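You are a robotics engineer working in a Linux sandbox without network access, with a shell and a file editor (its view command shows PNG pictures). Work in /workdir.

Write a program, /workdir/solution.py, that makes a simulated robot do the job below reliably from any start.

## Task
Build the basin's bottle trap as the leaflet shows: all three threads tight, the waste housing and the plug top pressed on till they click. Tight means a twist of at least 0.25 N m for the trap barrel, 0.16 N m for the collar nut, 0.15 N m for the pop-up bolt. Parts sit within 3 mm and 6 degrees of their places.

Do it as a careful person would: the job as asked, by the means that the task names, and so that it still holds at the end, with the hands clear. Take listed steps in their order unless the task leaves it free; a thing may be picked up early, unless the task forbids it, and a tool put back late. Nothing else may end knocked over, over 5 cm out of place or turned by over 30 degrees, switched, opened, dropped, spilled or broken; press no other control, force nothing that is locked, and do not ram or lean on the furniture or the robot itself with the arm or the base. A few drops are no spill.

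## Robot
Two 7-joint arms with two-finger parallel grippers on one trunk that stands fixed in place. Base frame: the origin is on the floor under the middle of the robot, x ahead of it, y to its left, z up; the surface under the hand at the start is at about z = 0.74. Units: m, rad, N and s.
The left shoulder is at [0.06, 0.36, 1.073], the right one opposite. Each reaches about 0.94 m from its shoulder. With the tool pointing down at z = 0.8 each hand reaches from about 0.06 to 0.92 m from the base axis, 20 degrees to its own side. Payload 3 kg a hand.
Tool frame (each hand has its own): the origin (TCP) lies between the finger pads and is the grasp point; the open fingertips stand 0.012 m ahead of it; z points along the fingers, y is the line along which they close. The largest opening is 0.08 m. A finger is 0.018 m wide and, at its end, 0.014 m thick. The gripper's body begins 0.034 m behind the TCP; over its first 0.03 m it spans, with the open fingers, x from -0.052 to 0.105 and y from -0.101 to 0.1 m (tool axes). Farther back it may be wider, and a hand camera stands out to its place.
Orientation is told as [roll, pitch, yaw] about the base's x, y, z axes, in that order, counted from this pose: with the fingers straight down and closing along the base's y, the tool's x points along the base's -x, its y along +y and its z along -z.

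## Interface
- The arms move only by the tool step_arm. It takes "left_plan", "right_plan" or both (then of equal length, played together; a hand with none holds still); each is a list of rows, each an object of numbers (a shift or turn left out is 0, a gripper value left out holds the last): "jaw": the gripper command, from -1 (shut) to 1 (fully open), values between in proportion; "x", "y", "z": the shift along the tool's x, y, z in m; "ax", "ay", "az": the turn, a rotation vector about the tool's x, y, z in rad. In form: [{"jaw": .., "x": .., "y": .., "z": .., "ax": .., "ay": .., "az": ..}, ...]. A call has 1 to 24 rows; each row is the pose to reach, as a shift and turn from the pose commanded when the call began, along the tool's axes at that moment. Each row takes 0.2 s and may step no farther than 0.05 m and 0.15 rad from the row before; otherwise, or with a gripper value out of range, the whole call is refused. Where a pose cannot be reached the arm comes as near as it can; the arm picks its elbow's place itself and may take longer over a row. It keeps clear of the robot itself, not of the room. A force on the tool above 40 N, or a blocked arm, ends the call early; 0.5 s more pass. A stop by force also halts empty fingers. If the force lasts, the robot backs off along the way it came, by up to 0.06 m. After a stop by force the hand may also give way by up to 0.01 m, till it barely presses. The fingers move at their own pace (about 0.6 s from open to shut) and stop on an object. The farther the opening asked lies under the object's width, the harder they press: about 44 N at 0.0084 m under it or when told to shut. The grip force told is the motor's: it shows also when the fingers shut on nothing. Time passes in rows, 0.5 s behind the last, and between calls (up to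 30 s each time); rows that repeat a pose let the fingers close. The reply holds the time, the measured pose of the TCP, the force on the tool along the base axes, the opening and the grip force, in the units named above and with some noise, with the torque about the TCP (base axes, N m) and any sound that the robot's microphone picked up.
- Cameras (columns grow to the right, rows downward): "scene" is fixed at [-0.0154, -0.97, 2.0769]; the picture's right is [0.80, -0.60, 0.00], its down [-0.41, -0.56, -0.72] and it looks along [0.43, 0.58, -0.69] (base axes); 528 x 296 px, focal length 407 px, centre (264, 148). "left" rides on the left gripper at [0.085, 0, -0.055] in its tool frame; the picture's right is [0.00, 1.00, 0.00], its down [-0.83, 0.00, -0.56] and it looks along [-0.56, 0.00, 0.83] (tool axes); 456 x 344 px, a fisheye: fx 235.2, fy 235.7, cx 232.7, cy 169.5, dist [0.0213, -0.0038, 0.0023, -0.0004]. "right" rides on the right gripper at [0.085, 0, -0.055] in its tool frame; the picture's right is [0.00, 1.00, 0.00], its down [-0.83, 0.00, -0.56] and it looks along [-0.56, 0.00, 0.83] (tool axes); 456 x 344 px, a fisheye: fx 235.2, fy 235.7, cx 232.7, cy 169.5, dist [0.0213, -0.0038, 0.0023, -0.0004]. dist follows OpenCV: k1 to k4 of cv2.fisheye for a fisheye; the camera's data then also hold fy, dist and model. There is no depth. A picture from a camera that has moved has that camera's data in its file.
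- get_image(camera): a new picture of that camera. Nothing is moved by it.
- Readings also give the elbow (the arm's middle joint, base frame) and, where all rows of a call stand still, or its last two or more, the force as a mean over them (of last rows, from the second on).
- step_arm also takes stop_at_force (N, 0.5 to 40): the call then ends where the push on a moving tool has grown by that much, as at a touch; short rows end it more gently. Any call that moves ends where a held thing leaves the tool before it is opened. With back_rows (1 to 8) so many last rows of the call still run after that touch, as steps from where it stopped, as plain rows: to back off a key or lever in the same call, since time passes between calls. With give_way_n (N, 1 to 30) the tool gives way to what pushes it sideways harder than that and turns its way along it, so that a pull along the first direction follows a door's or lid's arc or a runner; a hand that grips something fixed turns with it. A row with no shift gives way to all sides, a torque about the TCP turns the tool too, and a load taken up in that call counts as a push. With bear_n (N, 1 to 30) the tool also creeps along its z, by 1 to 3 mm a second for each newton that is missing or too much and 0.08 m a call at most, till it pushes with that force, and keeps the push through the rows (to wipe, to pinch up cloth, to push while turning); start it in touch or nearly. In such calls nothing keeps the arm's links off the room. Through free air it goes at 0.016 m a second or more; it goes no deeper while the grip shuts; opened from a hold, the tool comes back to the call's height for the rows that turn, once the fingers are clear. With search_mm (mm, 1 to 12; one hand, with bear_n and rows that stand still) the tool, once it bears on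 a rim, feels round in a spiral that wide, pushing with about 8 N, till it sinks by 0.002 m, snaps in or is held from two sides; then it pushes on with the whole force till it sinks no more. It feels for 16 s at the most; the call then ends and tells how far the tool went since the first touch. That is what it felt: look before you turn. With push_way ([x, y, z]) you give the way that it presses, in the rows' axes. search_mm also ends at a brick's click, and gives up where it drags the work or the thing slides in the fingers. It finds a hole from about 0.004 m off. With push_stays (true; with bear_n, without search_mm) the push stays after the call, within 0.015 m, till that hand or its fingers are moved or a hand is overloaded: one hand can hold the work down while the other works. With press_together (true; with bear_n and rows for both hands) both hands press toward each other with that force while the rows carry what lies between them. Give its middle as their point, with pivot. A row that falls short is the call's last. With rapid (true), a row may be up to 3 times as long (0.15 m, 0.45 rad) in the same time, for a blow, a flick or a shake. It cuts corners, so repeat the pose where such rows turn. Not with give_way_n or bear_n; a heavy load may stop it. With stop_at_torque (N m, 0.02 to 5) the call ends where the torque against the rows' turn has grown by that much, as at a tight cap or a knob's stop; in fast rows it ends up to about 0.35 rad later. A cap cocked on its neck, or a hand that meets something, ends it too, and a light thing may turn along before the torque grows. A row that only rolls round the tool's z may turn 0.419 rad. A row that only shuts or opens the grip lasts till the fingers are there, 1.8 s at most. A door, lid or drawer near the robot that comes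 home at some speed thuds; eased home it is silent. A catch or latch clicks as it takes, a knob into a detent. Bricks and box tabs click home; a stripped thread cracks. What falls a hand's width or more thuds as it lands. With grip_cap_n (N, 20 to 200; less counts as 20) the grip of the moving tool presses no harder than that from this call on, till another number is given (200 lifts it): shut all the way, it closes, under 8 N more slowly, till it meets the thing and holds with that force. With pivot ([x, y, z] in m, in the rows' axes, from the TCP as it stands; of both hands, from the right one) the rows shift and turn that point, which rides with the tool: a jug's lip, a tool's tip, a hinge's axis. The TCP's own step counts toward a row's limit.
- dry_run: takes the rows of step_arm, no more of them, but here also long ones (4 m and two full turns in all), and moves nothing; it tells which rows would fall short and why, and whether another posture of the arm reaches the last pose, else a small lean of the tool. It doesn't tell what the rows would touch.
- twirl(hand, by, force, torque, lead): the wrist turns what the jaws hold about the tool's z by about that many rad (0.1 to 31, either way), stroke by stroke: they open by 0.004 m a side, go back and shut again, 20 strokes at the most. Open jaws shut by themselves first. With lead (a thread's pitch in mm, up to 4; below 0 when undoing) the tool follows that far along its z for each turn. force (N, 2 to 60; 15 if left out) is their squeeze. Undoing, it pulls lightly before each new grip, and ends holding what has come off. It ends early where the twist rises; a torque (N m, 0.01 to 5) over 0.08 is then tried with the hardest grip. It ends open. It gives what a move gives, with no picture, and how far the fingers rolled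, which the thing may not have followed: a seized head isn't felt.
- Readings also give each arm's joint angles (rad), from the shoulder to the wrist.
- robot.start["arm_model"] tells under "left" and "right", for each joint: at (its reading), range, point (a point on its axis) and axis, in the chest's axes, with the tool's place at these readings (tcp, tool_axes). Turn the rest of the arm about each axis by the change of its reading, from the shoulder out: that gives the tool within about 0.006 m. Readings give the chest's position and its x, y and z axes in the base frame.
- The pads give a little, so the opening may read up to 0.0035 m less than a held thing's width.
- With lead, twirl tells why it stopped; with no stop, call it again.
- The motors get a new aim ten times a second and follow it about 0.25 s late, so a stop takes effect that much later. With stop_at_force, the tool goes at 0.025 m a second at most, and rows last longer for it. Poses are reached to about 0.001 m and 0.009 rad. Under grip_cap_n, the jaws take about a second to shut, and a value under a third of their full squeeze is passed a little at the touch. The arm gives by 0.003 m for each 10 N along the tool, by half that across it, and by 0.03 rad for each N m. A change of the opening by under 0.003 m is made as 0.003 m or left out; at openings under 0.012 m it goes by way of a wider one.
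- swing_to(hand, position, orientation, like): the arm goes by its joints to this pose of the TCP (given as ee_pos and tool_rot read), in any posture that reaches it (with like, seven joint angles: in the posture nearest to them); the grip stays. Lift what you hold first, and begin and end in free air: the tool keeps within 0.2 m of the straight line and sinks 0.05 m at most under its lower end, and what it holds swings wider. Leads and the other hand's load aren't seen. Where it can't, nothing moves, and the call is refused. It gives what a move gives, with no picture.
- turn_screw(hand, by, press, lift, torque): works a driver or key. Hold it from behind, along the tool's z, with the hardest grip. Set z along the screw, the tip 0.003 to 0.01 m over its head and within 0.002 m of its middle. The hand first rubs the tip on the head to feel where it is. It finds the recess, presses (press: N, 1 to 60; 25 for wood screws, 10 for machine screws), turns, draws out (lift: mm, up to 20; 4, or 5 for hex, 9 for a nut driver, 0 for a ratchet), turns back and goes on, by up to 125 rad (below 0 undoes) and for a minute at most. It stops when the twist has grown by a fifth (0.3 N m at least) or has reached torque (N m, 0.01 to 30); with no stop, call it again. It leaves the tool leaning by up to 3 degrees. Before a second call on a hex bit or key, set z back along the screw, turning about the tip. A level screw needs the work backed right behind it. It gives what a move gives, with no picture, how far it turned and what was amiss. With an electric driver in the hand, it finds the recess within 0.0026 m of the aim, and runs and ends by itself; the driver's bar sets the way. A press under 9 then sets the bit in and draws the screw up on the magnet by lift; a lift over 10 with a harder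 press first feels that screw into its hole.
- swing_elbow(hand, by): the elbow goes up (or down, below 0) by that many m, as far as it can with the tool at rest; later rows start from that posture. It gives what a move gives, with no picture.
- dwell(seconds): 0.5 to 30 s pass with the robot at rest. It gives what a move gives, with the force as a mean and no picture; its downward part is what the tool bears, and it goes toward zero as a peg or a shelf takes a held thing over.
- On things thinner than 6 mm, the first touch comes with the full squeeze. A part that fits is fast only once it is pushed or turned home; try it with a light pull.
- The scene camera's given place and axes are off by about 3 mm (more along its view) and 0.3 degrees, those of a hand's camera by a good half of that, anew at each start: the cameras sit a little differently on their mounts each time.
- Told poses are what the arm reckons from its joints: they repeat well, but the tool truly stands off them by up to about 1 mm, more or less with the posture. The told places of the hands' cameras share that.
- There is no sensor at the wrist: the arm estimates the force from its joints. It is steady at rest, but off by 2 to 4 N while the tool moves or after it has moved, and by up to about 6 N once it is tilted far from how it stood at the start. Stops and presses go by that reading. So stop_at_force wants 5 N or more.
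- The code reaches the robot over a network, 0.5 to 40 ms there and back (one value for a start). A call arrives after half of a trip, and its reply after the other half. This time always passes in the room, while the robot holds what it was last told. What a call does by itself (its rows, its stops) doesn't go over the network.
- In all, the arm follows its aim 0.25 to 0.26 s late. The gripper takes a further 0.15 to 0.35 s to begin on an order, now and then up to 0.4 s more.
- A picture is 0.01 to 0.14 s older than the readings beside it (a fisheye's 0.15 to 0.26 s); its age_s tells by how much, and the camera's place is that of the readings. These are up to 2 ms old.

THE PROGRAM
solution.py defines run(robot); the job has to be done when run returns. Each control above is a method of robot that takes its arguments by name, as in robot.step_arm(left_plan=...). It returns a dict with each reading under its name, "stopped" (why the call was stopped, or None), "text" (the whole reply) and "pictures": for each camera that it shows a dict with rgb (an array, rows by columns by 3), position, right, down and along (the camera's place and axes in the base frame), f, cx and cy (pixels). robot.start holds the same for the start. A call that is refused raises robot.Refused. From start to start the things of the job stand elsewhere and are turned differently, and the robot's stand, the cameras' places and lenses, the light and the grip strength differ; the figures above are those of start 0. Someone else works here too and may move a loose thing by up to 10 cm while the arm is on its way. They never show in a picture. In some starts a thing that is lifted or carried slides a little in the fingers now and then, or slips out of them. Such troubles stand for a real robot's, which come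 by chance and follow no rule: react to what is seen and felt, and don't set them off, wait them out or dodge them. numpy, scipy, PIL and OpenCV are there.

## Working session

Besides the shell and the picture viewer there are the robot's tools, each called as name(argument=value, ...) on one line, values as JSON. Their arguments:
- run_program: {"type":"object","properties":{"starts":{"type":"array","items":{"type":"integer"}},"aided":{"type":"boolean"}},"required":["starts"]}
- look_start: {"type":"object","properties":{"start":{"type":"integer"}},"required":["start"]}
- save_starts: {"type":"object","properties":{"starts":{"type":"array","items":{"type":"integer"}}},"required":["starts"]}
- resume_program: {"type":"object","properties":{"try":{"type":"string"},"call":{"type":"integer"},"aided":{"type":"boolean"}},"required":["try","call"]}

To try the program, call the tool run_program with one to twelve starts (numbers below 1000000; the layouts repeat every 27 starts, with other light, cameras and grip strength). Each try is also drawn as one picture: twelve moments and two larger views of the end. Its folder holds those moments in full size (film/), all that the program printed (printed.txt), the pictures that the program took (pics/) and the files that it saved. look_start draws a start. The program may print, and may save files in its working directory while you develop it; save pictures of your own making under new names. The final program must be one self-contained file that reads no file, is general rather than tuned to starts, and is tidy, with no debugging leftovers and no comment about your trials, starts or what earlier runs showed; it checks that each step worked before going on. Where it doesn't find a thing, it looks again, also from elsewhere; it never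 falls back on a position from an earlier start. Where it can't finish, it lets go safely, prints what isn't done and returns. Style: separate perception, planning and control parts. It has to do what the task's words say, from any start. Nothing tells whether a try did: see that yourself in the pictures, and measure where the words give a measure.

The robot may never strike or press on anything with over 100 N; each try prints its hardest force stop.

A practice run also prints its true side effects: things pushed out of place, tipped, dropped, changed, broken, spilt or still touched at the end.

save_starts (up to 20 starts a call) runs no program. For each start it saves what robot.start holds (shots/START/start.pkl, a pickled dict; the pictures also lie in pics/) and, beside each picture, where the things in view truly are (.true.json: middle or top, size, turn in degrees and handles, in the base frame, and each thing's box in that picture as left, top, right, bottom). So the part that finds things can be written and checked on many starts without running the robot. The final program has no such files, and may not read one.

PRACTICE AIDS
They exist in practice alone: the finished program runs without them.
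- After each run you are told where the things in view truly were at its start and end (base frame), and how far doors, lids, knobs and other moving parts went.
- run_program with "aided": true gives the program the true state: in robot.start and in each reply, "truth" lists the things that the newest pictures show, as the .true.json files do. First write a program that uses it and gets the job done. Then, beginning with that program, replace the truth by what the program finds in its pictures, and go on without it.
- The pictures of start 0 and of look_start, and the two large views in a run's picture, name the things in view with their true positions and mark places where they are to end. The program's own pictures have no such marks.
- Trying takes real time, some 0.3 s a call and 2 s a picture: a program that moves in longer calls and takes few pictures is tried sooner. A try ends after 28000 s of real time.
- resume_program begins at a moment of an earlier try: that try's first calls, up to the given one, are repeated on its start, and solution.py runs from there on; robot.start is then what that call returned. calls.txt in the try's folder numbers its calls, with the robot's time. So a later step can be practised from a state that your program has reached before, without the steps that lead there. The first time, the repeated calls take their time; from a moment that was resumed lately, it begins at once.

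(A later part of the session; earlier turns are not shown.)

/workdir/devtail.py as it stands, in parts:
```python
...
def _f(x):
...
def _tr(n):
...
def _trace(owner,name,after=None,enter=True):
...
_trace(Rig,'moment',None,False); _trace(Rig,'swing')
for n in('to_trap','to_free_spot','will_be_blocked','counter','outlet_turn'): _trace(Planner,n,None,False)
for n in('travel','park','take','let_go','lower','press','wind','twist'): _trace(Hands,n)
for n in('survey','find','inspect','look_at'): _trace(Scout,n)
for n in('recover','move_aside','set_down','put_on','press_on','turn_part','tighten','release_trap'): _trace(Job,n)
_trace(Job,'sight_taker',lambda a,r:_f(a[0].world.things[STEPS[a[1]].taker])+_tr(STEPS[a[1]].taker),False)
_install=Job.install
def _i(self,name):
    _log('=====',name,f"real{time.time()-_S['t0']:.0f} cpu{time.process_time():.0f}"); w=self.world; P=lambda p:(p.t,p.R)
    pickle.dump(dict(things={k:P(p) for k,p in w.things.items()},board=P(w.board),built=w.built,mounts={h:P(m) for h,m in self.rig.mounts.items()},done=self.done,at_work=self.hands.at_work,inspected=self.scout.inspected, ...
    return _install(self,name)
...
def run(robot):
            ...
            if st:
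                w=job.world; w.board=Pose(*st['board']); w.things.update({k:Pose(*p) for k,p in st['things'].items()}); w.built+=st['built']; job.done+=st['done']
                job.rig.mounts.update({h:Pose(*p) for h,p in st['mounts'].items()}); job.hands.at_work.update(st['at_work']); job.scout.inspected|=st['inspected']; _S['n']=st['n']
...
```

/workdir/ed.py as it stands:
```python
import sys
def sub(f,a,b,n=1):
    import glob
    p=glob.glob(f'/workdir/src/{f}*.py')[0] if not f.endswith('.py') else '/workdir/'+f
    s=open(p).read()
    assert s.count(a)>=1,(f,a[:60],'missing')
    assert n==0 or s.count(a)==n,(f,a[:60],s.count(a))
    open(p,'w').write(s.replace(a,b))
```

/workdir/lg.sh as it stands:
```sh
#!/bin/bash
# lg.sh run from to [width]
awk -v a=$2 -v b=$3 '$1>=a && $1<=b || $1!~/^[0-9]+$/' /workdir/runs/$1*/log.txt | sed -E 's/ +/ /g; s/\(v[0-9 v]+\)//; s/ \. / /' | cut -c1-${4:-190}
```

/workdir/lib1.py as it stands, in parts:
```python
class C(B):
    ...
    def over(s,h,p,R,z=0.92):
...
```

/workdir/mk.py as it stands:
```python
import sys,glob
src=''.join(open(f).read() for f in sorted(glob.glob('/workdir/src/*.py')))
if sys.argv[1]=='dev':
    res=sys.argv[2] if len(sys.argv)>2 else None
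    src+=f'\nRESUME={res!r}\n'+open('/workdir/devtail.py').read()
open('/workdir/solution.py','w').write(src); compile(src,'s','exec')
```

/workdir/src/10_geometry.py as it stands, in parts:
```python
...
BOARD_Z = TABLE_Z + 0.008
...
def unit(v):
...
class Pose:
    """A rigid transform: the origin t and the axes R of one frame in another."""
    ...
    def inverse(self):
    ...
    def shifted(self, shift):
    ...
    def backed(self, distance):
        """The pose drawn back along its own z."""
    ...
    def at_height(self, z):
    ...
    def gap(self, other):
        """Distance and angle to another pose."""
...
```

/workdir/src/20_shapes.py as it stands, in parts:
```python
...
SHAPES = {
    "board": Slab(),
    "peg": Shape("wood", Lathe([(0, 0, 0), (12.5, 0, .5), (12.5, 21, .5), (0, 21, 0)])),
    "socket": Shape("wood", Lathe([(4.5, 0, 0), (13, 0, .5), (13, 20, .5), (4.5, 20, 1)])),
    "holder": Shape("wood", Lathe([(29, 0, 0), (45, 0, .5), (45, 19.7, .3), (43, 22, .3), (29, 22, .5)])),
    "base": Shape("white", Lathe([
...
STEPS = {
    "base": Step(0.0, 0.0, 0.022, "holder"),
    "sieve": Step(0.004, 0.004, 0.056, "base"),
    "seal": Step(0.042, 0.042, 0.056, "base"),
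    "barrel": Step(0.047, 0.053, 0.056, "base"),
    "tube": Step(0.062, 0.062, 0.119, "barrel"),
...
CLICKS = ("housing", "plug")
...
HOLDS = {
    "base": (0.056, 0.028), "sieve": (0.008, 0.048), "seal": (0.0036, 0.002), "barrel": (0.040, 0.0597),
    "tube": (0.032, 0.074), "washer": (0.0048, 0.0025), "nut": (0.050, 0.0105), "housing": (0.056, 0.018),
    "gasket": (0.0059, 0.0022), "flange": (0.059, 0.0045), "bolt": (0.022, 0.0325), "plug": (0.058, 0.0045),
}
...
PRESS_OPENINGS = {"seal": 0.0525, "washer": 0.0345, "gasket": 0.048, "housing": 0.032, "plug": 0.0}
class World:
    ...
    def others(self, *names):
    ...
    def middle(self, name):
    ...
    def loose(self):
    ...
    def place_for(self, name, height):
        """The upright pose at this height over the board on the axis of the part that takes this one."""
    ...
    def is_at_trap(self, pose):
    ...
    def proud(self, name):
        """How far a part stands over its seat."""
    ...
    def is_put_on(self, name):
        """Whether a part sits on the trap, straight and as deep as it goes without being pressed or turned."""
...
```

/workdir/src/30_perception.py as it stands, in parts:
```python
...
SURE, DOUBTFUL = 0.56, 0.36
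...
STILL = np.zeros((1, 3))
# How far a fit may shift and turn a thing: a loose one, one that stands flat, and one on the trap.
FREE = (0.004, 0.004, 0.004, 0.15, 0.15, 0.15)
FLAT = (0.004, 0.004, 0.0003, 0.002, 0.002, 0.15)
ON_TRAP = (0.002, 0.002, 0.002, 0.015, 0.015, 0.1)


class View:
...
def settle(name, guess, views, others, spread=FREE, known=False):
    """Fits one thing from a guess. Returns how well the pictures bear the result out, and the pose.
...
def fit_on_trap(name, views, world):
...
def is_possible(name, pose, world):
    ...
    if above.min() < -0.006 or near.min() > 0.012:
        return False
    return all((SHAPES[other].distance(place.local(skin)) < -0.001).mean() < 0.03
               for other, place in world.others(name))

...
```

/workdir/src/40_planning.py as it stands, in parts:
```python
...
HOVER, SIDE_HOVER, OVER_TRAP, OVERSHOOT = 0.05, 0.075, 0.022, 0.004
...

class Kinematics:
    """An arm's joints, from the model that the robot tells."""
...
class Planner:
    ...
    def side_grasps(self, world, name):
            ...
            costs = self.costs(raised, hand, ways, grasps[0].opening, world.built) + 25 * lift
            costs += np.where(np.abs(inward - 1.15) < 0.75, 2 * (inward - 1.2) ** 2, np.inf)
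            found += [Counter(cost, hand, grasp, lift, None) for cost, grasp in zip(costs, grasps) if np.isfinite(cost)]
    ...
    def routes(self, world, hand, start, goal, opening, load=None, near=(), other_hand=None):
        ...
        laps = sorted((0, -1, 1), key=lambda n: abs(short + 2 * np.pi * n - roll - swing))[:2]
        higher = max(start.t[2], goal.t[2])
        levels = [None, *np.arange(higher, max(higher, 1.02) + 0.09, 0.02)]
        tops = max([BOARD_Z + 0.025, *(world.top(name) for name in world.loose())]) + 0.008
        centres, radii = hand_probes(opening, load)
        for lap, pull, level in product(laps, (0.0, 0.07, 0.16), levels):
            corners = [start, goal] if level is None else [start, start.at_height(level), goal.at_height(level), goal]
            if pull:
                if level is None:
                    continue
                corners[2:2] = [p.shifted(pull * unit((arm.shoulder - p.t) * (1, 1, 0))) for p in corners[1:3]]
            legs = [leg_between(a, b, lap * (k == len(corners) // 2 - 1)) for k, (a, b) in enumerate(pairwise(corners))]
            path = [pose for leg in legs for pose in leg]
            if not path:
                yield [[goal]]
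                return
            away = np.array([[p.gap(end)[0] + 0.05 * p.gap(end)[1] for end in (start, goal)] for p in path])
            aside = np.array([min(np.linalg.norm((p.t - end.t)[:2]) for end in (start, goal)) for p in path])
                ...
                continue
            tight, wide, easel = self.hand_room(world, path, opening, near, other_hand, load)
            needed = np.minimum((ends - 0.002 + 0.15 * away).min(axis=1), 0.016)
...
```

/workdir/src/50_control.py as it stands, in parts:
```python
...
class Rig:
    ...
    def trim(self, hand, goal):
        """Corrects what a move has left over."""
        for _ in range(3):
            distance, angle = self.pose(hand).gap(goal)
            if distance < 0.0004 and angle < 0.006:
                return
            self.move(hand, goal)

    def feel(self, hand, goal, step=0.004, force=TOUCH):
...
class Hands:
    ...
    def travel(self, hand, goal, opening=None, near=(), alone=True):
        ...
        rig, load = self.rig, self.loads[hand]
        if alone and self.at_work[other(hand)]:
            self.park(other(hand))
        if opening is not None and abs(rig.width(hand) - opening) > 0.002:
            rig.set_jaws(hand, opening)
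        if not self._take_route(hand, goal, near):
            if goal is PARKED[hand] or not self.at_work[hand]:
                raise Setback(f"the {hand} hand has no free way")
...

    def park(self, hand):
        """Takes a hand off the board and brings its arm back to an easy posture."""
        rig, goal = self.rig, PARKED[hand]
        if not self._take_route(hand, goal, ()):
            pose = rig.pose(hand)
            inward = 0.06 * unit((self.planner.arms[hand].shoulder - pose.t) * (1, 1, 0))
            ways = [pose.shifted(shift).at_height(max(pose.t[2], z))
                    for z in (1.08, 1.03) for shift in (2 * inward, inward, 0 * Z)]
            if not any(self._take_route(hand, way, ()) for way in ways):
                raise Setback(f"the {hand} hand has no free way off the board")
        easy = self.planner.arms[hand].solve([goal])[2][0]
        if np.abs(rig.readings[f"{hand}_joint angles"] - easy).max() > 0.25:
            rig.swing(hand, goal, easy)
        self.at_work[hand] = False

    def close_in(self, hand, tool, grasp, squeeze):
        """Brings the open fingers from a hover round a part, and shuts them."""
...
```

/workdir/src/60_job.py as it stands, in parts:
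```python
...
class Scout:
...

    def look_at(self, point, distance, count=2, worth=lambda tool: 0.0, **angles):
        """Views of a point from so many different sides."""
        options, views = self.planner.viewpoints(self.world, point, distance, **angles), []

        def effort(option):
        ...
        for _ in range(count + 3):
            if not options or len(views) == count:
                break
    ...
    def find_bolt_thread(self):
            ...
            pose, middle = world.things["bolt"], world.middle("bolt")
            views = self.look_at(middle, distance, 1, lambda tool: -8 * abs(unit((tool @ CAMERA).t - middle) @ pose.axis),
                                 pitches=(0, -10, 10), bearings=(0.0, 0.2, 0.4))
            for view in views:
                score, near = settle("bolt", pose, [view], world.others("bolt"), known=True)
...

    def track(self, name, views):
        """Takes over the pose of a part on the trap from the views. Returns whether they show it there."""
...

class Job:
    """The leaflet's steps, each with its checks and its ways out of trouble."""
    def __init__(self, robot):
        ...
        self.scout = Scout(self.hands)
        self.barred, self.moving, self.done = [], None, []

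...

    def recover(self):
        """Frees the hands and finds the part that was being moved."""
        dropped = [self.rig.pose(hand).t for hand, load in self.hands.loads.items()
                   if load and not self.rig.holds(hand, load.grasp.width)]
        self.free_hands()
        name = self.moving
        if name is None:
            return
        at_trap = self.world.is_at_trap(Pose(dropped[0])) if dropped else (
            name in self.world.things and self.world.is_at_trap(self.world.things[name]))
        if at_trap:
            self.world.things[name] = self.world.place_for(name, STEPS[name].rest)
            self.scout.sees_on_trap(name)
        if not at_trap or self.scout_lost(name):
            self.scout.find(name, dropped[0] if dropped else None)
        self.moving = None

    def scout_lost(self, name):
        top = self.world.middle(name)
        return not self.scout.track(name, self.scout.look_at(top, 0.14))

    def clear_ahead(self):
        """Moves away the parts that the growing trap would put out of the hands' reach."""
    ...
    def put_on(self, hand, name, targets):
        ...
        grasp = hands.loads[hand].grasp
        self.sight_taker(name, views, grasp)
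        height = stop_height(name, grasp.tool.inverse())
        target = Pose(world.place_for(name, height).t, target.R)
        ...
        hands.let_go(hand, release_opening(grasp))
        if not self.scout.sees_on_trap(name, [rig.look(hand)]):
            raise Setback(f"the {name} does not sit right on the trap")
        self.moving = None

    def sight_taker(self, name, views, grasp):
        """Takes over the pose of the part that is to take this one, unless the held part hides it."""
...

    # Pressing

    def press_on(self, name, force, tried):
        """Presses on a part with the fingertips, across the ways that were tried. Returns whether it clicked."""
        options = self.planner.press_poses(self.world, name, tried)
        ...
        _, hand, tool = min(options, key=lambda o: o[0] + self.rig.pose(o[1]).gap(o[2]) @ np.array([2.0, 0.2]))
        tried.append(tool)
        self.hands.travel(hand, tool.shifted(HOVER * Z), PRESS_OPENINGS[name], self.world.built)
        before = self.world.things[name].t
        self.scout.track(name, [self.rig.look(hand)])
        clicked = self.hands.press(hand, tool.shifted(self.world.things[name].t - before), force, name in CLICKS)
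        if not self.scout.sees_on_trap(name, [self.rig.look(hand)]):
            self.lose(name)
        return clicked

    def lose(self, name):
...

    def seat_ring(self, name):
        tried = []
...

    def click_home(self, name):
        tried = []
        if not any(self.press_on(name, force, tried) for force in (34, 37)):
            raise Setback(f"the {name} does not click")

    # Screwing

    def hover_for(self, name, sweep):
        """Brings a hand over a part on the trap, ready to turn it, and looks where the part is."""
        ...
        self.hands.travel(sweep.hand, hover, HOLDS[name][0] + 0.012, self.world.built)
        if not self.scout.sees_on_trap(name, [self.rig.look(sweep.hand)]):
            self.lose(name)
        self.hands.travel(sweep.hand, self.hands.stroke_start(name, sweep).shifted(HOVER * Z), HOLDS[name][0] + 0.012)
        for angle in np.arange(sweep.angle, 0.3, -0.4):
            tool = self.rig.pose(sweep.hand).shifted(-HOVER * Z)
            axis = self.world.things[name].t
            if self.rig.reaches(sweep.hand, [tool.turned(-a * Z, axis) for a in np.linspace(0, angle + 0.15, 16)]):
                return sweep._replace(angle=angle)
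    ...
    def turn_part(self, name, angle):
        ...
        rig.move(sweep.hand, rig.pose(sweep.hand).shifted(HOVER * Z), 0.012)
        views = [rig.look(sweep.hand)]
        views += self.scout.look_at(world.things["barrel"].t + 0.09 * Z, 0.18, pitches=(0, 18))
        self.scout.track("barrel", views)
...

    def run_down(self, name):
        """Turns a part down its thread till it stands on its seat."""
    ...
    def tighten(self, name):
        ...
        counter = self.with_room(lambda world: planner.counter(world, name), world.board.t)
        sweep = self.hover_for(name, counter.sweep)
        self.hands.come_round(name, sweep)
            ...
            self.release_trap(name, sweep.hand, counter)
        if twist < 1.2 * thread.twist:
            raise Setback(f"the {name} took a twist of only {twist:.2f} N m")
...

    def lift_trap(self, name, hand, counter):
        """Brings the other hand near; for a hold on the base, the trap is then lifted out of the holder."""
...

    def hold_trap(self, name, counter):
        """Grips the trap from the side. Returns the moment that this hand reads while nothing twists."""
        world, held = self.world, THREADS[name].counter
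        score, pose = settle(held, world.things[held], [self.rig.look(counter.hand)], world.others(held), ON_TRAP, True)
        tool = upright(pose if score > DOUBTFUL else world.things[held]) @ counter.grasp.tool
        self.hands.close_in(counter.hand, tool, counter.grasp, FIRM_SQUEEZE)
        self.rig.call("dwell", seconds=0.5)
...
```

```bash
cd /workdir && ./lg.sh 034_start1 170 203 150| grep -v ' search ' | grep -v TEXT; echo;  ./lg.sh 034_start5 186 228 150| grep -v ' search ' | grep -v TEXT; ./lg.sh 034_start1 49 60 150
```

```text
 170 259 feel left <739.8 -29.0 869.5 t180.0 x-135> -> 0.000553 at<739.8 -28.7 870.0 t179.7 x-135> F[1.9, -1.7, 1.2] 
 173 261 wind barrel (0.5729 left <0.0 0.0 71.7 t180.0 x-135> 4.32) 16.04
 174 262 grip left 0.04 30 -> None w0.0389 f29.8 
 175 264 push left 0.006 -> None z0.8727 F[-0.9, -0.5, 11.5] 
 177 268 push left -0.006 -> None z0.8712 F[2.8, -1.1, 3.8] 
 183 276 grip left 0.04 30 -> None w0.0391 f30.5 
 184 277 push left 0.006 -> None z0.8701 F[0.8, 0.9, 15.4] 
 186 281 push left -0.006 -> None z0.8686 F[2.2, -0.7, 6.6] 
 192 290 grip left 0.04 30 -> None w0.0394 f30.0 
 193 291 push left 0.006 -> None z0.8699 F[-3.6, -3.5, 20.6] 
 195 295 push left -0.006 -> None z0.8684 F[3.8, -4.4, 12.0] 
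 202 304 PRINT While fitting the barrel: the left hand has shut to 0.0529 m, not to 0.0400 m
 202 304 recover
 202 304 let_go left 0.0619 0.04

 190 281 fit_on_trap barrel  -> (0.6038 <739.4 -31.3 798.0 t1.5 x132>) mid[0.7282, -0.0174, 0.8339] TRUTH [0.729, -0.017, 0.837] t0 y131.0 cpu2
 190 281 travel left <739.4 -31.3 919.7 t180.0 x-135> 0.052
 197 291 feel left <739.4 -31.3 869.7 t180.0 x-135> -> 0.0004073 at<739.3 -31.4 870.1 t179.9 x-135> F[-0.4, 1.4, 1.6] 
 198 292 wind barrel (0.5898 left <0.0 0.0 71.7 t180.0 x-135> 4.32) 12.96
 199 293 grip left 0.04 30 -> None w0.0394 f28.3 
 200 294 push left 0.006 -> None z0.8719 F[-2.5, 3.3, 14.1] 
 202 298 push left -0.006 -> None z0.8712 F[2.4, 1.0, 4.6] 
 208 308 grip left 0.04 30 -> None w0.039 f25.4 
 209 309 push left 0.006 -> None z0.8716 F[-1.8, 2.7, 15.5] 
 211 312 push left -0.006 -> None z0.8705 F[1.1, 1.9, 8.0] 
 217 322 grip left 0.04 30 -> None w0.0394 f24.5 
 218 323 push left 0.006 -> None z0.8708 F[-1.9, 2.6, 27.1] 
 220 326 push left -0.006 -> None z0.8700 F[1.8, 2.0, 18.1] 
 226 335 grip left 0.04 30 -> None w0.039 f28.6 
 227 336 STOPPED stopped in row 3 (left hand): the force on the tool passed its limit at 43 N (the readings are from after the stop); the commanded po
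 227 336 PRINT While fitting the barrel: stopped in row 3 (left hand): the force on the tool passed its limit at 43 N (the readings are from after the
 227 336 recover
 227 336 let_go left 0.048 0.04
 49 57 search sieve  [0.512, -0.5007] [0.967, 0.4393] -> (0.6246 <773.8 77.9 748.1 t0.6 x0>) mid[0.7735, 0.078, 0.7771] TRUTH [0.774, 0.078, 0.777] t0
 49 57 search washer  [0.512, -0.5007] [0.967, 0.4393] -> (0.6926 <846.7 178.1 747.4 t6.4 x-0>) mid[0.8464, 0.1779, 0.7507] TRUTH [0.848, 0.179, 0.751
 49 57 search bolt  [0.512, -0.5007] [0.967, 0.4393] -> (0.5988 <725.4 -91.1 758.8 t90.7 x106>) mid[0.733, -0.1201, 0.7585] TRUTH [0.734, -0.12, 0.759
 49 57 search barrel  [0.512, -0.5007] [0.967, 0.4393] -> (0.59 <788.3 193.7 777.4 t93.9 x-91>) mid[0.7522, 0.177, 0.7736] TRUTH [0.752, 0.177, 0.772]
 49 57 search housing  [0.512, -0.5007] [0.967, 0.4393] -> (0.6866 <617.6 1.6 747.6 t0.5 x-0>) mid[0.6175, 0.0014, 0.7686] TRUTH [0.618, 0.001, 0.769]
 49 57 search nut  [0.512, -0.5007] [0.967, 0.4393] -> (0.8087 <810.9 -118.6 747.5 t0.2 x-0>) mid[0.8109, -0.1186, 0.758] TRUTH [0.812, -0.118, 0.758]
 49 57 search flange  [0.512, -0.5007] [0.967, 0.4393] -> (0.7572 <767.2 -223.7 747.4 t0.7 x0>) mid[0.7673, -0.2237, 0.7569] TRUTH [0.769, -0.223, 0.7
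 49 57 search tube  [0.512, -0.5007] [0.967, 0.4393] -> (0.7016 <688.1 297.0 747.9 t0.3 x0>) mid[0.6879, 0.2971, 0.7969] TRUTH [0.688, 0.297, 0.797] t
 49 57 search plug  [0.512, -0.5007] [0.967, 0.4393] -> (0.6338 <802.5 -407.9 743.4 t23.6 x-0>) mid[0.8025, -0.4121, 0.753] TRUTH [0.804, -0.411, 0.75
 49 57 ===== base real87 cpu28
 49 57 to_trap nut -> Carry(2.1 right G<-0.9 -1.6 25.5 t142.0 x60>w0.05) 
 49 57 will_be_blocked nut -> False 
 49 57 to_trap housing -> Carry(0.3 right G<-0.4 0.1 31.1 t172.0 x165>w0.056) 
 49 57 will_be_blocked housing -> False 
 49 57 to_trap bolt -> Carry(3.7 right G<5.9 -0.0 45.7 t115.0 x180>w0.022) 
 49 57 will_be_blocked bolt -> False 
 49 57 ===== sieve real90 cpu30
 49 57 inspect sieve
 49 57 to_trap sieve () -> Carry(0.3 left G<-0.1 -0.4 61.1 t172.0 x75>w0.008) 
 49 57 travel left <770.8 71.2 908.7 t172.1 x75> 0.02 (sieve)
 49 57 park right
 51 89 swing right <520.0 -450.0 1000.0 t180.0 x180> [-0.0867, -0.1416, -0.1059, 2.4291, -0.0197, 0.8534, -0.1787]
 56 96 refit sieve <773.8 77.9 748.1 t0.6 x0>  -> (0.5722 <773.8 78.6 748.0 t0.0 x-0>) mid[0.7738, 0.0786, 0.777] TRUTH [0.774, 0.078, 0.777] t0 y88.0
 56 96 travel left <770.8 71.2 858.7 t172.1 x75> 0.02 (sieve)
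 59 98 refit sieve <773.8 78.6 748.0 t0.0 x-0>  -> (0.5513 <773.7 78.7 748.0 t0.0 x-0>) mid[0.7737, 0.0787, 0.777] TRUTH [0.774, 0.078, 0.777] t0 y88.
 59 98 take left sieve G<-0.1 -0.4 61.1 t172.0 x75>w0.008
```

```bash
cd /workdir && python - <<'EOF'
from ed import sub
# perception
sub('30','''ON_TRAP = (0.002, 0.002, 0.002, 0.015, 0.015, 0.1)
''','''ON_TRAP = (0.002, 0.002, 0.002, 0.015, 0.015, 0.1)
AT_HEIGHT = (0.002, 0.002, 0.0003, 0.01, 0.01, 0.1)
''')
sub('30','''# How far a fit may shift and turn a thing: a loose one, one that stands flat, and one on the trap.''',
'''# How far a fit may shift and turn a thing: a loose one, one that rests level, one on the trap, and one
# on the trap whose height is known.''')
# planning: routes
s=open('src/40_planning.py').read()
i=s.index('        higher = max(start.t[2], goal.t[2])'); j=s.index('            tight, wide, easel = self.hand_room(world, path')
s=s[:i]+'''        tops = max([BOARD_Z + 0.025, *(world.top(name) for name in world.loose())]) + 0.008
        centres, radii = hand_probes(opening, load)
        for lap, corners in product(laps, detours(start, goal, arm.shoulder)):
            legs = [leg_between(a, b, lap * (k == len(corners) // 2 - 1)) for k, (a, b) in enumerate(pairwise(corners))]
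            path = [pose for leg in legs for pose in leg]
            if not path:
                yield [[goal]]
                return
            away = np.array([[p.gap(end)[0] + 0.05 * p.gap(end)[1] for end in (start, goal)] for p in path])
            crossing = [p for leg in legs[2:-2] or legs for p in leg
                        if min(np.linalg.norm((p.t - end.t)[:2]) for end in (start, goal)) > 0.04]
            if any((p(centres)[:, 2] - radii).min() < tops for p in crossing):
                continue
'''+s[j:]
s=s.replace('''class Kinematics:''','''def detours(start, goal, shoulder):
    """Yields the corners of ways between two tool poses, the more direct ones first.

    A way may draw a leaning hand back, rise, and bend toward the shoulder.
    """
    yield [start, goal]
    higher = max(start.t[2], goal.t[2])
    leaning = [pose.axis[2] > -0.75 for pose in (start, goal)]
    levels = np.arange(higher, max(higher, 1.02) + 0.09, 0.02)
    for pull, back, level in product((0.0, 0.07, 0.16), (0.0, 0.05, 0.1) if any(leaning) else (0.0,), levels):
        halves = []
        for end, leans in zip((start, goal), leaning):
            drawn = end.backed(back * leans)
            raised = drawn.at_height(max(level, drawn.t[2]))
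            halves.append([end, drawn, raised, raised.shifted(pull * unit((shoulder - raised.t) * (1, 1, 0)))])
        yield halves[0] + halves[1][::-1]


class Kinematics:''')
open('src/40_planning.py','w').write(s)
sub('40','''            costs += np.where(np.abs(inward''','''            if lift:
                costs += self.costs(world, hand, [way[-1:] for way in ways], grasps[0].opening, world.built) / 4
            costs += np.where(np.abs(inward''')
# control
sub('50','''        """Corrects what a move has left over."""
        for _ in range(3):
            distance, angle = self.pose(hand).gap(goal)
            if distance < 0.0004 and angle < 0.006:
                return
            self.move(hand, goal)
''','''        """Corrects what a move has left over, as long as that helps."""
        before = np.inf
        for _ in range(3):
            error = max(np.array(self.pose(hand).gap(goal)) / (0.0005, 0.007))
            if error < 1 or error > 0.8 * before:
                return
            self.move(hand, goal)
            before = error
''')
sub('20','"barrel": (0.040, 0.0597)','"barrel": (0.040, 0.0605)')
s=open('src/60_job.py').read()
def rep(a,b,new):
    global s
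    i=s.index(a); j=s.index(b,i); s=s[:i]+new+s[j:]
s=s.replace('''    def look_at(self, point, distance, count=2, worth=lambda tool: 0.0, **angles):
        """Views of a point from so many different sides."""
        options, views = self.planner.viewpoints(self.world, point, distance, **angles), []
''','''    def look_at(self, point, distance, count=2, views=(), worth=lambda tool: 0.0, **angles):
        """Views of a point from so many different sides, the given views among them."""
        options, views = self.planner.viewpoints(self.world, point, distance, **angles), list(views)
''').replace("len(views) == count","len(views) >= count")
s=s.replace('''            views = self.look_at(middle, distance, 1, lambda tool: -8 * abs(unit((tool @ CAMERA).t - middle) @ pose.axis),
                                 pitches=(0, -10, 10), bearings=(0.0, 0.2, 0.4))
''','''            views = self.look_at(middle, distance, 1, pitches=(0, -10, 10), bearings=(0.0, 0.2, 0.4),
                                 worth=lambda tool: -8 * abs(unit((tool @ CAMERA).t - middle) @ pose.axis))
''')
rep('    def track(self','class Job:','''    def aim_at(self, name, views, screens=()):
        """Takes over the place of a part on the trap, whose height is known. Returns whether the views show it."""
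        world = self.world
        score, pose = settle(name, world.things[name], views, [*world.others(name), *screens], AT_HEIGHT, known=True)
        if score > DOUBTFUL:
            world.things[name] = pose
        return score > DOUBTFUL

    def track(self, name, views):
        """Takes over the pose of a part on the trap, at whatever height. Returns whether the views show it."""
        score, pose = fit_on_trap(name, views, self.world) if views else (0.0, None)
        if score > DOUBTFUL:
            heights = BOARD_Z + np.array([STEPS[name].seat, STEPS[name].rest])
            errors = np.abs(heights - pose.t[2])
            self.world.things[name] = pose.at_height(heights[errors.argmin()]) if errors.min() < 0.0015 else pose
        return score > DOUBTFUL

    def look_at_trap(self, name, count=2, views=()):
        top = self.world.place_for(name, STEPS[name].rest + SHAPES[name].height).t
        return self.look_at(top, 0.16 if name == "barrel" else 0.13, count, views)

    def sees_on_trap(self, name, views=()):
        """Whether a part sits on the trap, as seen from two sides and in doubt from four."""
        for count in (2, 4):
            views = self.look_at_trap(name, count, views)
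            if self.track(name, views) and self.world.is_put_on(name):
                return True
        return False


''')
s=s.replace("self.barred, self.moving, self.done = [], None, []","self.barred, self.handled, self.fastened, self.done = [], None, set(), []").replace("self.moving","self.handled")
rep('    def recover(self','    def clear_ahead','''    def recover(self):
        """Frees the hands and finds the part that was being handled."""
        world = self.world
        places = [self.rig.pose(hand).t for hand, load in self.hands.loads.items() if load]
        self.free_hands()
        name = self.handled
        if name is None:
            return
        place = world.middle(name) if name in world.things else places[0] if places else None
        if name in self.fastened:
            self.scout.sees_on_trap(name)
        else:
            world.built = [built for built in world.built if built != name]
            at_trap = place is not None and world.is_at_trap(Pose(place))
            if at_trap:
                world.things.setdefault(name, world.place_for(name, STEPS[name].rest))
            if not (at_trap and self.scout.track(name, self.scout.look_at_trap(name, 3))):
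                self.scout.find(name, place)
        self.handled = None

''')
s=s.replace('''        self.sight_taker(name, views, grasp)
''','''        self.scout.aim_at(step.taker, views, [(name, view.tool @ grasp.tool.inverse()) for view in views])
''')
s=s.replace('''        if not self.scout.sees_on_trap(name, [rig.look(hand)]):
            raise Setback(f"the {name} does not sit right on the trap")
        self.handled = None
''','''        self.check_on_trap(name, [rig.look(hand)])
''')
rep('    def sight_taker','    # Pressing','''    def check_on_trap(self, name, views):
        if not self.scout.sees_on_trap(name, views):
            raise Setback(f"the {name} does not sit right on the trap")
        self.handled = None

''')
rep('        tried.append(tool)','    def seat_ring','''        tried.append(tool)
        self.handled, before = name, self.world.things[name].t
        self.hands.travel(hand, tool.shifted(HOVER * Z), PRESS_OPENINGS[name], self.world.built)
        self.scout.aim_at(name, [self.rig.look(hand)])
        if self.hands.press(hand, tool.shifted(self.world.things[name].t - before), force, name in CLICKS):
            self.fastened.add(name)
        self.check_on_trap(name, [self.rig.look(hand)])

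''')
s=s.replace('across the ways that were tried. Returns whether it clicked."""','across the ways that were tried."""')
rep('    def click_home','    # Screwing','''    def click_home(self, name):
        tried = []
        while name not in self.fastened:
            if len(tried) == 2:
                raise Setback(f"the {name} does not click")
            self.press_on(name, 34 + 3 * len(tried), tried)

''')
rep('    def hover_for','        for angle in np.arange(sweep.angle','''    def hover_for(self, name, sweep, alone=True):
        """Brings a hand over a part on the trap, ready to turn it. Returns as much of the sweep as it reaches."""
        self.handled, hands = name, self.hands
        hover = hands.stroke_start(name, sweep).shifted(HOVER * Z)
        hands.travel(sweep.hand, hover, HOLDS[name][0] + 0.012, self.world.built, alone)
        self.scout.aim_at(name, [self.rig.look(sweep.hand)])
''')
s=s.replace('''            tool = self.rig.pose(sweep.hand).shifted(-HOVER * Z)
            axis = self.world.things[name].t
''','''            tool, axis = hands.stroke_start(name, sweep), self.world.things[name].t
''')
rep('        views = [rig.look(sweep.hand)]\n        views += self.scout.look_at(','    def run_down','''        views = self.scout.look_at(world.things["barrel"].t + 0.09 * Z, 0.18, 3, [rig.look(sweep.hand)], pitches=(0, 18))
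        if name != "barrel":
            self.scout.track("barrel", views)
        self.check_on_trap(name, views)
        if world.proud(name) < STEPS[name].rest - STEPS[name].seat - 0.003:
            self.fastened.add(name)

''')
rep('        sweep = self.hover_for(name, counter.sweep)','        if twist < 1.2','''        side = upright(world.things[thread.counter]) @ counter.grasp.tool
        self.hands.travel(counter.hand, side.backed(SIDE_HOVER).shifted(counter.lift * Z), counter.grasp.opening,
                          world.built)
        sweep = self.hover_for(name, counter.sweep, alone=False)
        self.hands.come_round(name, sweep)
        try:
            self.lift_trap(name, sweep.hand, counter.lift)
            twist = self.hands.twist(name, sweep, self.hold_trap(name, counter))
        finally:
            self.release_trap(name, sweep.hand, counter)
''')
s=s.replace('''        if not self.scout.sees_on_trap(name, [self.rig.look(sweep.hand)]):
            self.lose(name)

    def shift_trap''','''        self.fastened.add(name)
        self.check_on_trap(name, [self.rig.look(sweep.hand)])

    def shift_trap''')
rep('    def lift_trap','    def hold_trap','''    def lift_trap(self, name, hand, lift):
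        """Lifts the trap out of the holder by this part, where the other hand has to hold the base."""
        if lift:
            self.rig.grip(hand, HOLDS[name][0])
            self.shift_trap(lift * Z)
            self.rig.move(hand, self.rig.pose(hand).shifted(lift * Z), 0.012)

''')
s=s.replace('''        score, pose = settle(held, world.things[held], [self.rig.look(counter.hand)], world.others(held), ON_TRAP, True)
        tool = upright(pose if score > DOUBTFUL else world.things[held]) @ counter.grasp.tool
''','''        self.scout.aim_at(held, [self.rig.look(counter.hand)])
        tool = upright(world.things[held]) @ counter.grasp.tool
''')
open('src/60_job.py','w').write(s)
sub('50','''        if alone and self.at_work[other(hand)]:
            self.park(other(hand))
''','''        if alone and self.at_work[other(hand)] and not self._leave(other(hand)):
            self.park(hand)
            self.park(other(hand))
''')
sub('50','''    def park(self, hand):
        """Takes a hand off the board and brings its arm back to an easy posture."""
''','''    def park(self, hand):
        if not self._leave(hand):
            raise Setback(f"the {hand} hand has no free way off the board")

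    def _leave(self, hand):
        """Takes a hand off the board and brings its arm back to an easy posture. Returns whether it had a way."""
''')
sub('50','''                raise Setback(f"the {hand} hand has no free way off the board")
        easy''','''                return False
        easy''')
sub('50','''        self.at_work[hand] = False
''','''        self.at_work[hand] = False
        return True
''')
sub('50','if goal is PARKED[hand] or not self.at_work[hand]:','if not self.at_work[hand]:')
sub('devtail.py',"_trace(Job,'sight_taker',lambda a,r:_f(a[0].world.things[STEPS[a[1]].taker])+_tr(STEPS[a[1]].taker),False)","_trace(Scout,'aim_at',lambda a,r:_f(a[0].world.things[a[1]])+_tr(a[1]),False)")
sub('devtail.py',"for n in('travel','park',","for n in('travel','_leave',")
sub('devtail.py',"'will_be_blocked','counter','outlet_turn'","'outlet_turn'")
sub('devtail.py',"done=self.done,","done=self.done,fastened=self.fastened,")
sub('devtail.py',"job.done+=st['done']","job.done+=st['done']; job.fastened|=st.get('fastened',set())")
sub('devtail.py',"'turn_part','tighten','release_trap')","'turn_part','tighten','hold_trap','release_trap')")
EOF
grep -n "lose\|sight_taker" src/60_job.py; ls runs/034_start7; python mk.py dev /workdir/runs/034_start7/state120.pkl
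```

```text
115:        """Looks closely at a part that does not plainly stand on the board."""
515:        self.hands.close_in(counter.hand, tool, counter.grasp, FIRM_SQUEEZE)
calls.txt
film
film.png
log.txt
pics
printed.txt
saved.pkl
solution.py
state111.pkl
state244.pkl
state256.pkl
state271.pkl
state283.pkl
state295.pkl
state307.pkl
state322.pkl
state49.pkl
state79.pkl
```

```bash
cd /workdir && python mk.py dev /workdir/runs/034_start7/state111.pkl; tail -3 runs/034_start7/calls.txt; sed -n 110,113p runs/034_start7/calls.txt
```

```text
340 525.2 s swing_to
341 525.3 s dry_run
342 526.0 s step_arm
110 168.0 s step_arm
111 168.3 s get_image
112 170.0 s step_arm
113 170.1 s dry_run
```

resume_program(try="034_start7", call=111, aided=true)

```text
start 7: the program ran to its end; ended at 1366 s after 807 calls; force stops 0; side effects: none; picture: runs/035_start7/film.png
truly, at the start (base frame, m): hair sieve middle [0.637, 0.0, 0.777], turned -66.0 degrees; base seal middle [0.672, 0.155, 0.759], turned -90.0 degrees; dip tube middle [0.774, 0.129, 0.797], turned -51.0 degrees; tube washer middle [0.743, 0.36, 0.751], turned 114.0 degrees; waste gasket middle [0.672, -0.205, 0.76], turned -90.0 degrees; strainer flange middle [0.789, -0.172, 0.757], turned 176.0 degrees; trap barrel middle [0.62, 0.368, 0.77], turned 153.0 degrees; collar nut middle [0.639, -0.113, 0.758], turned 26.0 degrees; waste housing middle [0.775, -0.067, 0.769], turned 81.0 degrees; pop-up bolt middle [0.706, -0.317, 0.759], turned 85.0 degrees; plug top middle [0.81, -0.326, 0.758], turned -170.0 degrees; trap base middle [0.74, 0.02, 0.776], turned -90.0 degrees; grey draining board middle [0.74, 0.02, 0.755], turned -90.0 degrees
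truly, at the end (base frame, m): base seal middle [0.74, 0.019, 0.792], turned -116.0 degrees; dip tube middle [0.74, 0.019, 0.859], turned -65.0 degrees; waste gasket middle [0.74, 0.019, 0.933], turned -141.0 degrees; strainer flange middle [0.74, 0.019, 0.931], turned 151.0 degrees; trap barrel middle [0.733, 0.035, 0.831], turned 114.0 degrees; collar nut middle [0.74, 0.019, 0.867], turned 44.0 degrees; waste housing middle [0.74, 0.019, 0.913], turned 59.0 degrees; pop-up bolt middle [0.74, 0.019, 0.941], turned 122.0 degrees; plug top middle [0.74, 0.019, 0.971], turned 143.0 degrees
[272] The barrel is tight with a twist of 0.50 N m
[481] The nut is tight with a twist of 0.64 N m
[660] While fitting the bolt: the bolt rests otherwise than was thought
[672] No view from there: the left hand has no free way
[692] While fitting the bolt: something is in the fingers' way
[855] The bolt is tight with a twist of 0.26 N m
[918] The trap is built
```

```bash
cd /workdir; ./lg.sh 035 225 500 150| grep -v ' search ' | grep -v -e TEXT -e travel -e ' feel' -e ' push' -e look_at -e refit | sed -E 's/moment (right|left) \[[^]]*\] ->/M/' | awk '/ M /{printf "%s ",$4; next} {print}' | cut -c1-220
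```

```text
-0.1247 0.03725 -0.04735 0.02885 0.07077 -0.3159 -0.2909 0.1374 0.1157 -0.238 -0.179 0.007673 0.02847  242 369 grip left 0.04 -> None w0.0392 f29.0 
-0.1483 -0.137 -0.1574 -0.137 -0.1669 -0.126 -0.2048 -0.1152 -0.3199 -0.3355 -0.1043 -0.1377 -0.1937 -0.04092 -0.03278  261 388 grip left 0.04 -> None w0.0389 f28.2 
0.03195 -0.5134 -0.5502  264 391 release_trap barrel left (2.799 right G<-3.0 -5.2 22.7 t97.0 x60>w0.056 0.065 (1.094 left <0.0 0.0 72.5 t180.0 x113> 1.833))
 264 391 let_go right 0.074 0.075
 267 394 grip left 0.04 -> None w0.0392 f29.1 
 267 394 lower left <740.3 20.0 866.5 t179.8 x95> 0.022 0.005
 272 404 PRINT The barrel is tight with a twist of 0.50 N m
 273 404 _leave right
 280 417 fit_on_trap barrel  -> (0.5834 <739.8 20.3 794.4 t0.7 x110>) mid[0.7338, 0.0363, 0.8306] TRUTH [0.733, 0.036, 0.831] t0 y111.0 cpu4
 280 417 ===== tube real638 cpu30
 280 417 inspect tube
 280 417 to_trap tube () -> Carry(0.0 left G<0.0 0.0 86.0 t180.0 x15>w0.032) 
 287 427 take left tube G<0.0 0.0 86.0 t180.0 x15>w0.032
 292 435 grip left 0.032 200 -> None w0.0319 f29.2 
 293 437 put_on left tube [24]
 294 437 fit_held tube <0.0 0.0 86.0 t180.0 x15>  -> (0.6984 <0.2 -0.9 86.5 t179.6 x15>) d[0.0002, -0.0009, 0.0005] a0.007 mid[0.7746, 0.1293, 0.8267]
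 300 444 fit_held tube <0.2 -0.9 86.5 t179.6 x15>  -> (0.7385 <-0.0 -1.1 86.7 t179.5 x15>) d[-0.0002, -0.0002, 0.0002] a0.002 mid[0.7401, 0.0197, 0.93
 300 444 aim_at barrel  ((tube <739.0 19.1 888.8 t0.4 x46>) (tube <740.2 19.9 889.2 t0.4 x0>)) -> True <739.8 20.2 794.9 t0.6 x109>TRUTH [0.733, 0.036
 300 444 lower left <739.8 19.2 896.7 t179.5 x15> 0.057 0.003
 304 454 let_go left 0.041
 311 462 fit_on_trap tube  -> (0.7443 <739.8 19.7 810.3 t0.2 x-0>) mid[0.7397, 0.0196, 0.8593] TRUTH [0.739, 0.019, 0.859] t0 y-50.0 
 311 462 ===== washer real700 cpu33
 311 462 inspect washer
 317 470 to_trap washer () -> Carry(0.0 left G<-4.5 -16.7 14.5 t180.0 x-15>w0.0048) 
 325 480 take left washer G<-4.5 -16.7 14.5 t180.0 x-15>w0.0048
 331 489 grip left 0.0048 20 -> None w0.0044 f17.8 
 332 491 put_on left washer [24]
 333 491 fit_held washer <-0.0 -17.3 14.5 t180.0 x-15>  -> (0.4387 <-0.2 -17.3 14.7 t179.5 x-15>) d[-0.0002, 0.0, 0.0002] a0.009 mid[0.7433, 0.36, 0.7
 339 498 fit_held washer <-0.2 -17.3 14.7 t179.5 x-15>  -> (0.4687 <0.1 -17.2 14.8 t179.4 x-15>) d[0.0003, 0.0001, 0.0001] a0.001 mid[0.7399, 0.0193, 
 339 498 aim_at tube  ((washer <739.9 20.3 929.9 t0.3 x61>) (washer <739.9 19.3 930.8 t0.3 x15>)) -> True <740.1 19.5 810.0 t0.2 x-0>TRUTH [0.739, 0.0
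 339 498 lower left <739.8 2.1 920.1 t179.4 x-0> 0.002758 inf
 343 505 let_go left 0.0125
 350 513 fit_on_trap washer  -> (0.4758 <739.7 19.4 867.6 t0.0 x-0>) mid[0.7397, 0.0194, 0.871] TRUTH [0.739, 0.02, 0.87] t0 y108.0 
 350 513 ===== nut real764 cpu37
 350 513 inspect nut
 350 513 to_trap nut () -> Carry(0.0 left G<0.0 0.0 22.5 t180.0 x-45>w0.05) 
 358 526 take left nut G<0.0 0.0 22.5 t180.0 x-45>w0.05
 363 534 grip left 0.05 200 -> None w0.0493 f29.0 
 364 535 put_on left nut [24]
 365 535 fit_held nut <0.0 0.0 22.5 t180.0 x-45>  -> (0.7531 <-0.4 -0.2 23.6 t179.2 x-45>) d[-0.0004, -0.0002, 0.0011] a0.015 mid[0.6394, -0.1129, 0.7
 371 543 fit_held nut <-0.4 -0.2 23.6 t179.2 x-45>  -> (0.7464 <-0.8 -0.4 23.1 t179.2 x-45>) d[-0.0004, -0.0002, -0.0006] a0.000 mid[0.7391, 0.0195, 0
 371 543 aim_at tube  ((nut <738.9 20.1 930.3 t0.3 x61>) (nut <739.0 19.5 929.9 t0.2 x15>)) -> True <740.6 19.6 810.1 t0.4 x-0>TRUTH [0.74, 0.019, 0.8
 371 543 lower left <740.0 19.1 886.1 t179.2 x-30> 0.045 0.003
 375 552 let_go left 0.059
 382 560 fit_on_trap nut  -> (0.6637 <739.5 19.2 862.6 t0.6 x0>) mid[0.7396, 0.0192, 0.8731] TRUTH [0.74, 0.019, 0.873] t0 y41.0 
 382 560 turn_part nut 20.73
 387 568 aim_at nut  -> True <739.7 19.3 863.0 t0.4 x0>TRUTH [0.74, 0.019, 0.873] t0 y41.0 
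 390 573 wind nut (0.4656 left <0.0 0.0 22.5 t180.0 x-127> 4.32) 20.73
 391 574 grip left 0.05 30 -> None w0.0486 f28.8 
 398 586 grip left 0.05 30 -> None w0.0493 f28.8 
 406 599 grip left 0.05 30 -> None w0.0488 f28.8 
 413 610 grip left 0.05 30 -> None w0.0493 f28.8 
 421 623 grip left 0.05 30 -> None w0.0493 f28.5 
 434 640 fit_on_trap barrel  -> (0.5678 <740.2 19.3 795.1 t0.5 x-6>) mid[0.7579, 0.0175, 0.831] TRUTH [0.758, 0.018, 0.831] t0 y-6.0 cpu4
 434 640 fit_on_trap nut  -> (0.6553 <740.4 19.6 856.6 t0.5 x0>) mid[0.7405, 0.0195, 0.8671] TRUTH [0.741, 0.02, 0.867] t0 y-67.0 
 434 640 tighten nut
 434 640 outlet_turn nut -> 4.189 
 434 640 turn_part nut 4.189
 438 649 aim_at nut  -> True <740.8 19.0 857.0 t0.5 x0>TRUTH [0.741, 0.02, 0.867] t0 y-67.0 
 442 654 wind nut (0.4655 left <0.0 0.0 22.5 t180.0 x-127> 4.32) 4.189
 443 656 grip left 0.05 30 -> None w0.0488 f29.3 
 456 673 fit_on_trap barrel  -> (0.589 <740.5 19.1 793.8 t0.7 x122>) mid[0.7308, 0.0341, 0.8296] TRUTH [0.731, 0.034, 0.831] t0 y123.0 cpu5
 456 673 fit_on_trap nut  -> (0.6413 <739.9 19.6 856.6 t0.7 x0>) mid[0.74, 0.0195, 0.8671] TRUTH [0.74, 0.02, 0.867] t0 y53.0 
 456 673 outlet_turn nut -> 0 
 465 695 aim_at nut  -> True <739.3 19.7 857.1 t0.5 x0>TRUTH [0.74, 0.02, 0.867] t0 y53.0 
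 468 700 hold_trap nut (1.155 left G<58.0 -0.0 37.2 t94.0 x180>w0.032 0 (1.058 right <0.0 0.0 22.5 t180.0 x-0> 1.963))
 469 700 aim_at barrel  -> True <741.4 19.5 795.0 t0.4 x123>TRUTH [0.731, 0.034, 0.831] t0 y123.0 
 473 707 grip left 0.032 200 -> None w0.0317 f29.2 
-0.01275  474 708 twist nut (1.058 right <0.0 0.0 22.5 t180.0 x-0> 1.963) -0.01275
 475 709 grip right 0.05 24 -> None w0.0493 f22.6 
-0.2061 -0.6484  477 711 release_trap nut right (1.155 left G<58.0 -0.0 37.2 t94.0 x180>w0.032 0 (1.058 right <0.0 0.0 22.5 t180.0 x-0> 1.963))
 477 711 let_go left 0.048 0.075
 481 718 PRINT The nut is tight with a twist of 0.64 N m
 482 718 _leave right
 489 731 fit_on_trap nut  -> (0.511 <740.3 18.8 857.3 t0.7 x0>) mid[0.7401, 0.0188, 0.8678] TRUTH [0.74, 0.019, 0.867] t0 y49.0 
 489 731 ===== housing real1178 cpu55
 489 731 inspect housing
 489 731 to_trap housing () -> Carry(0.3 right G<-0.1 -0.4 31.1 t172.0 x-105>w0.056) 
 489 731 _leave left
 498 743 take right housing G<-0.1 -0.4 31.1 t172.0 x-105>w0.056
```

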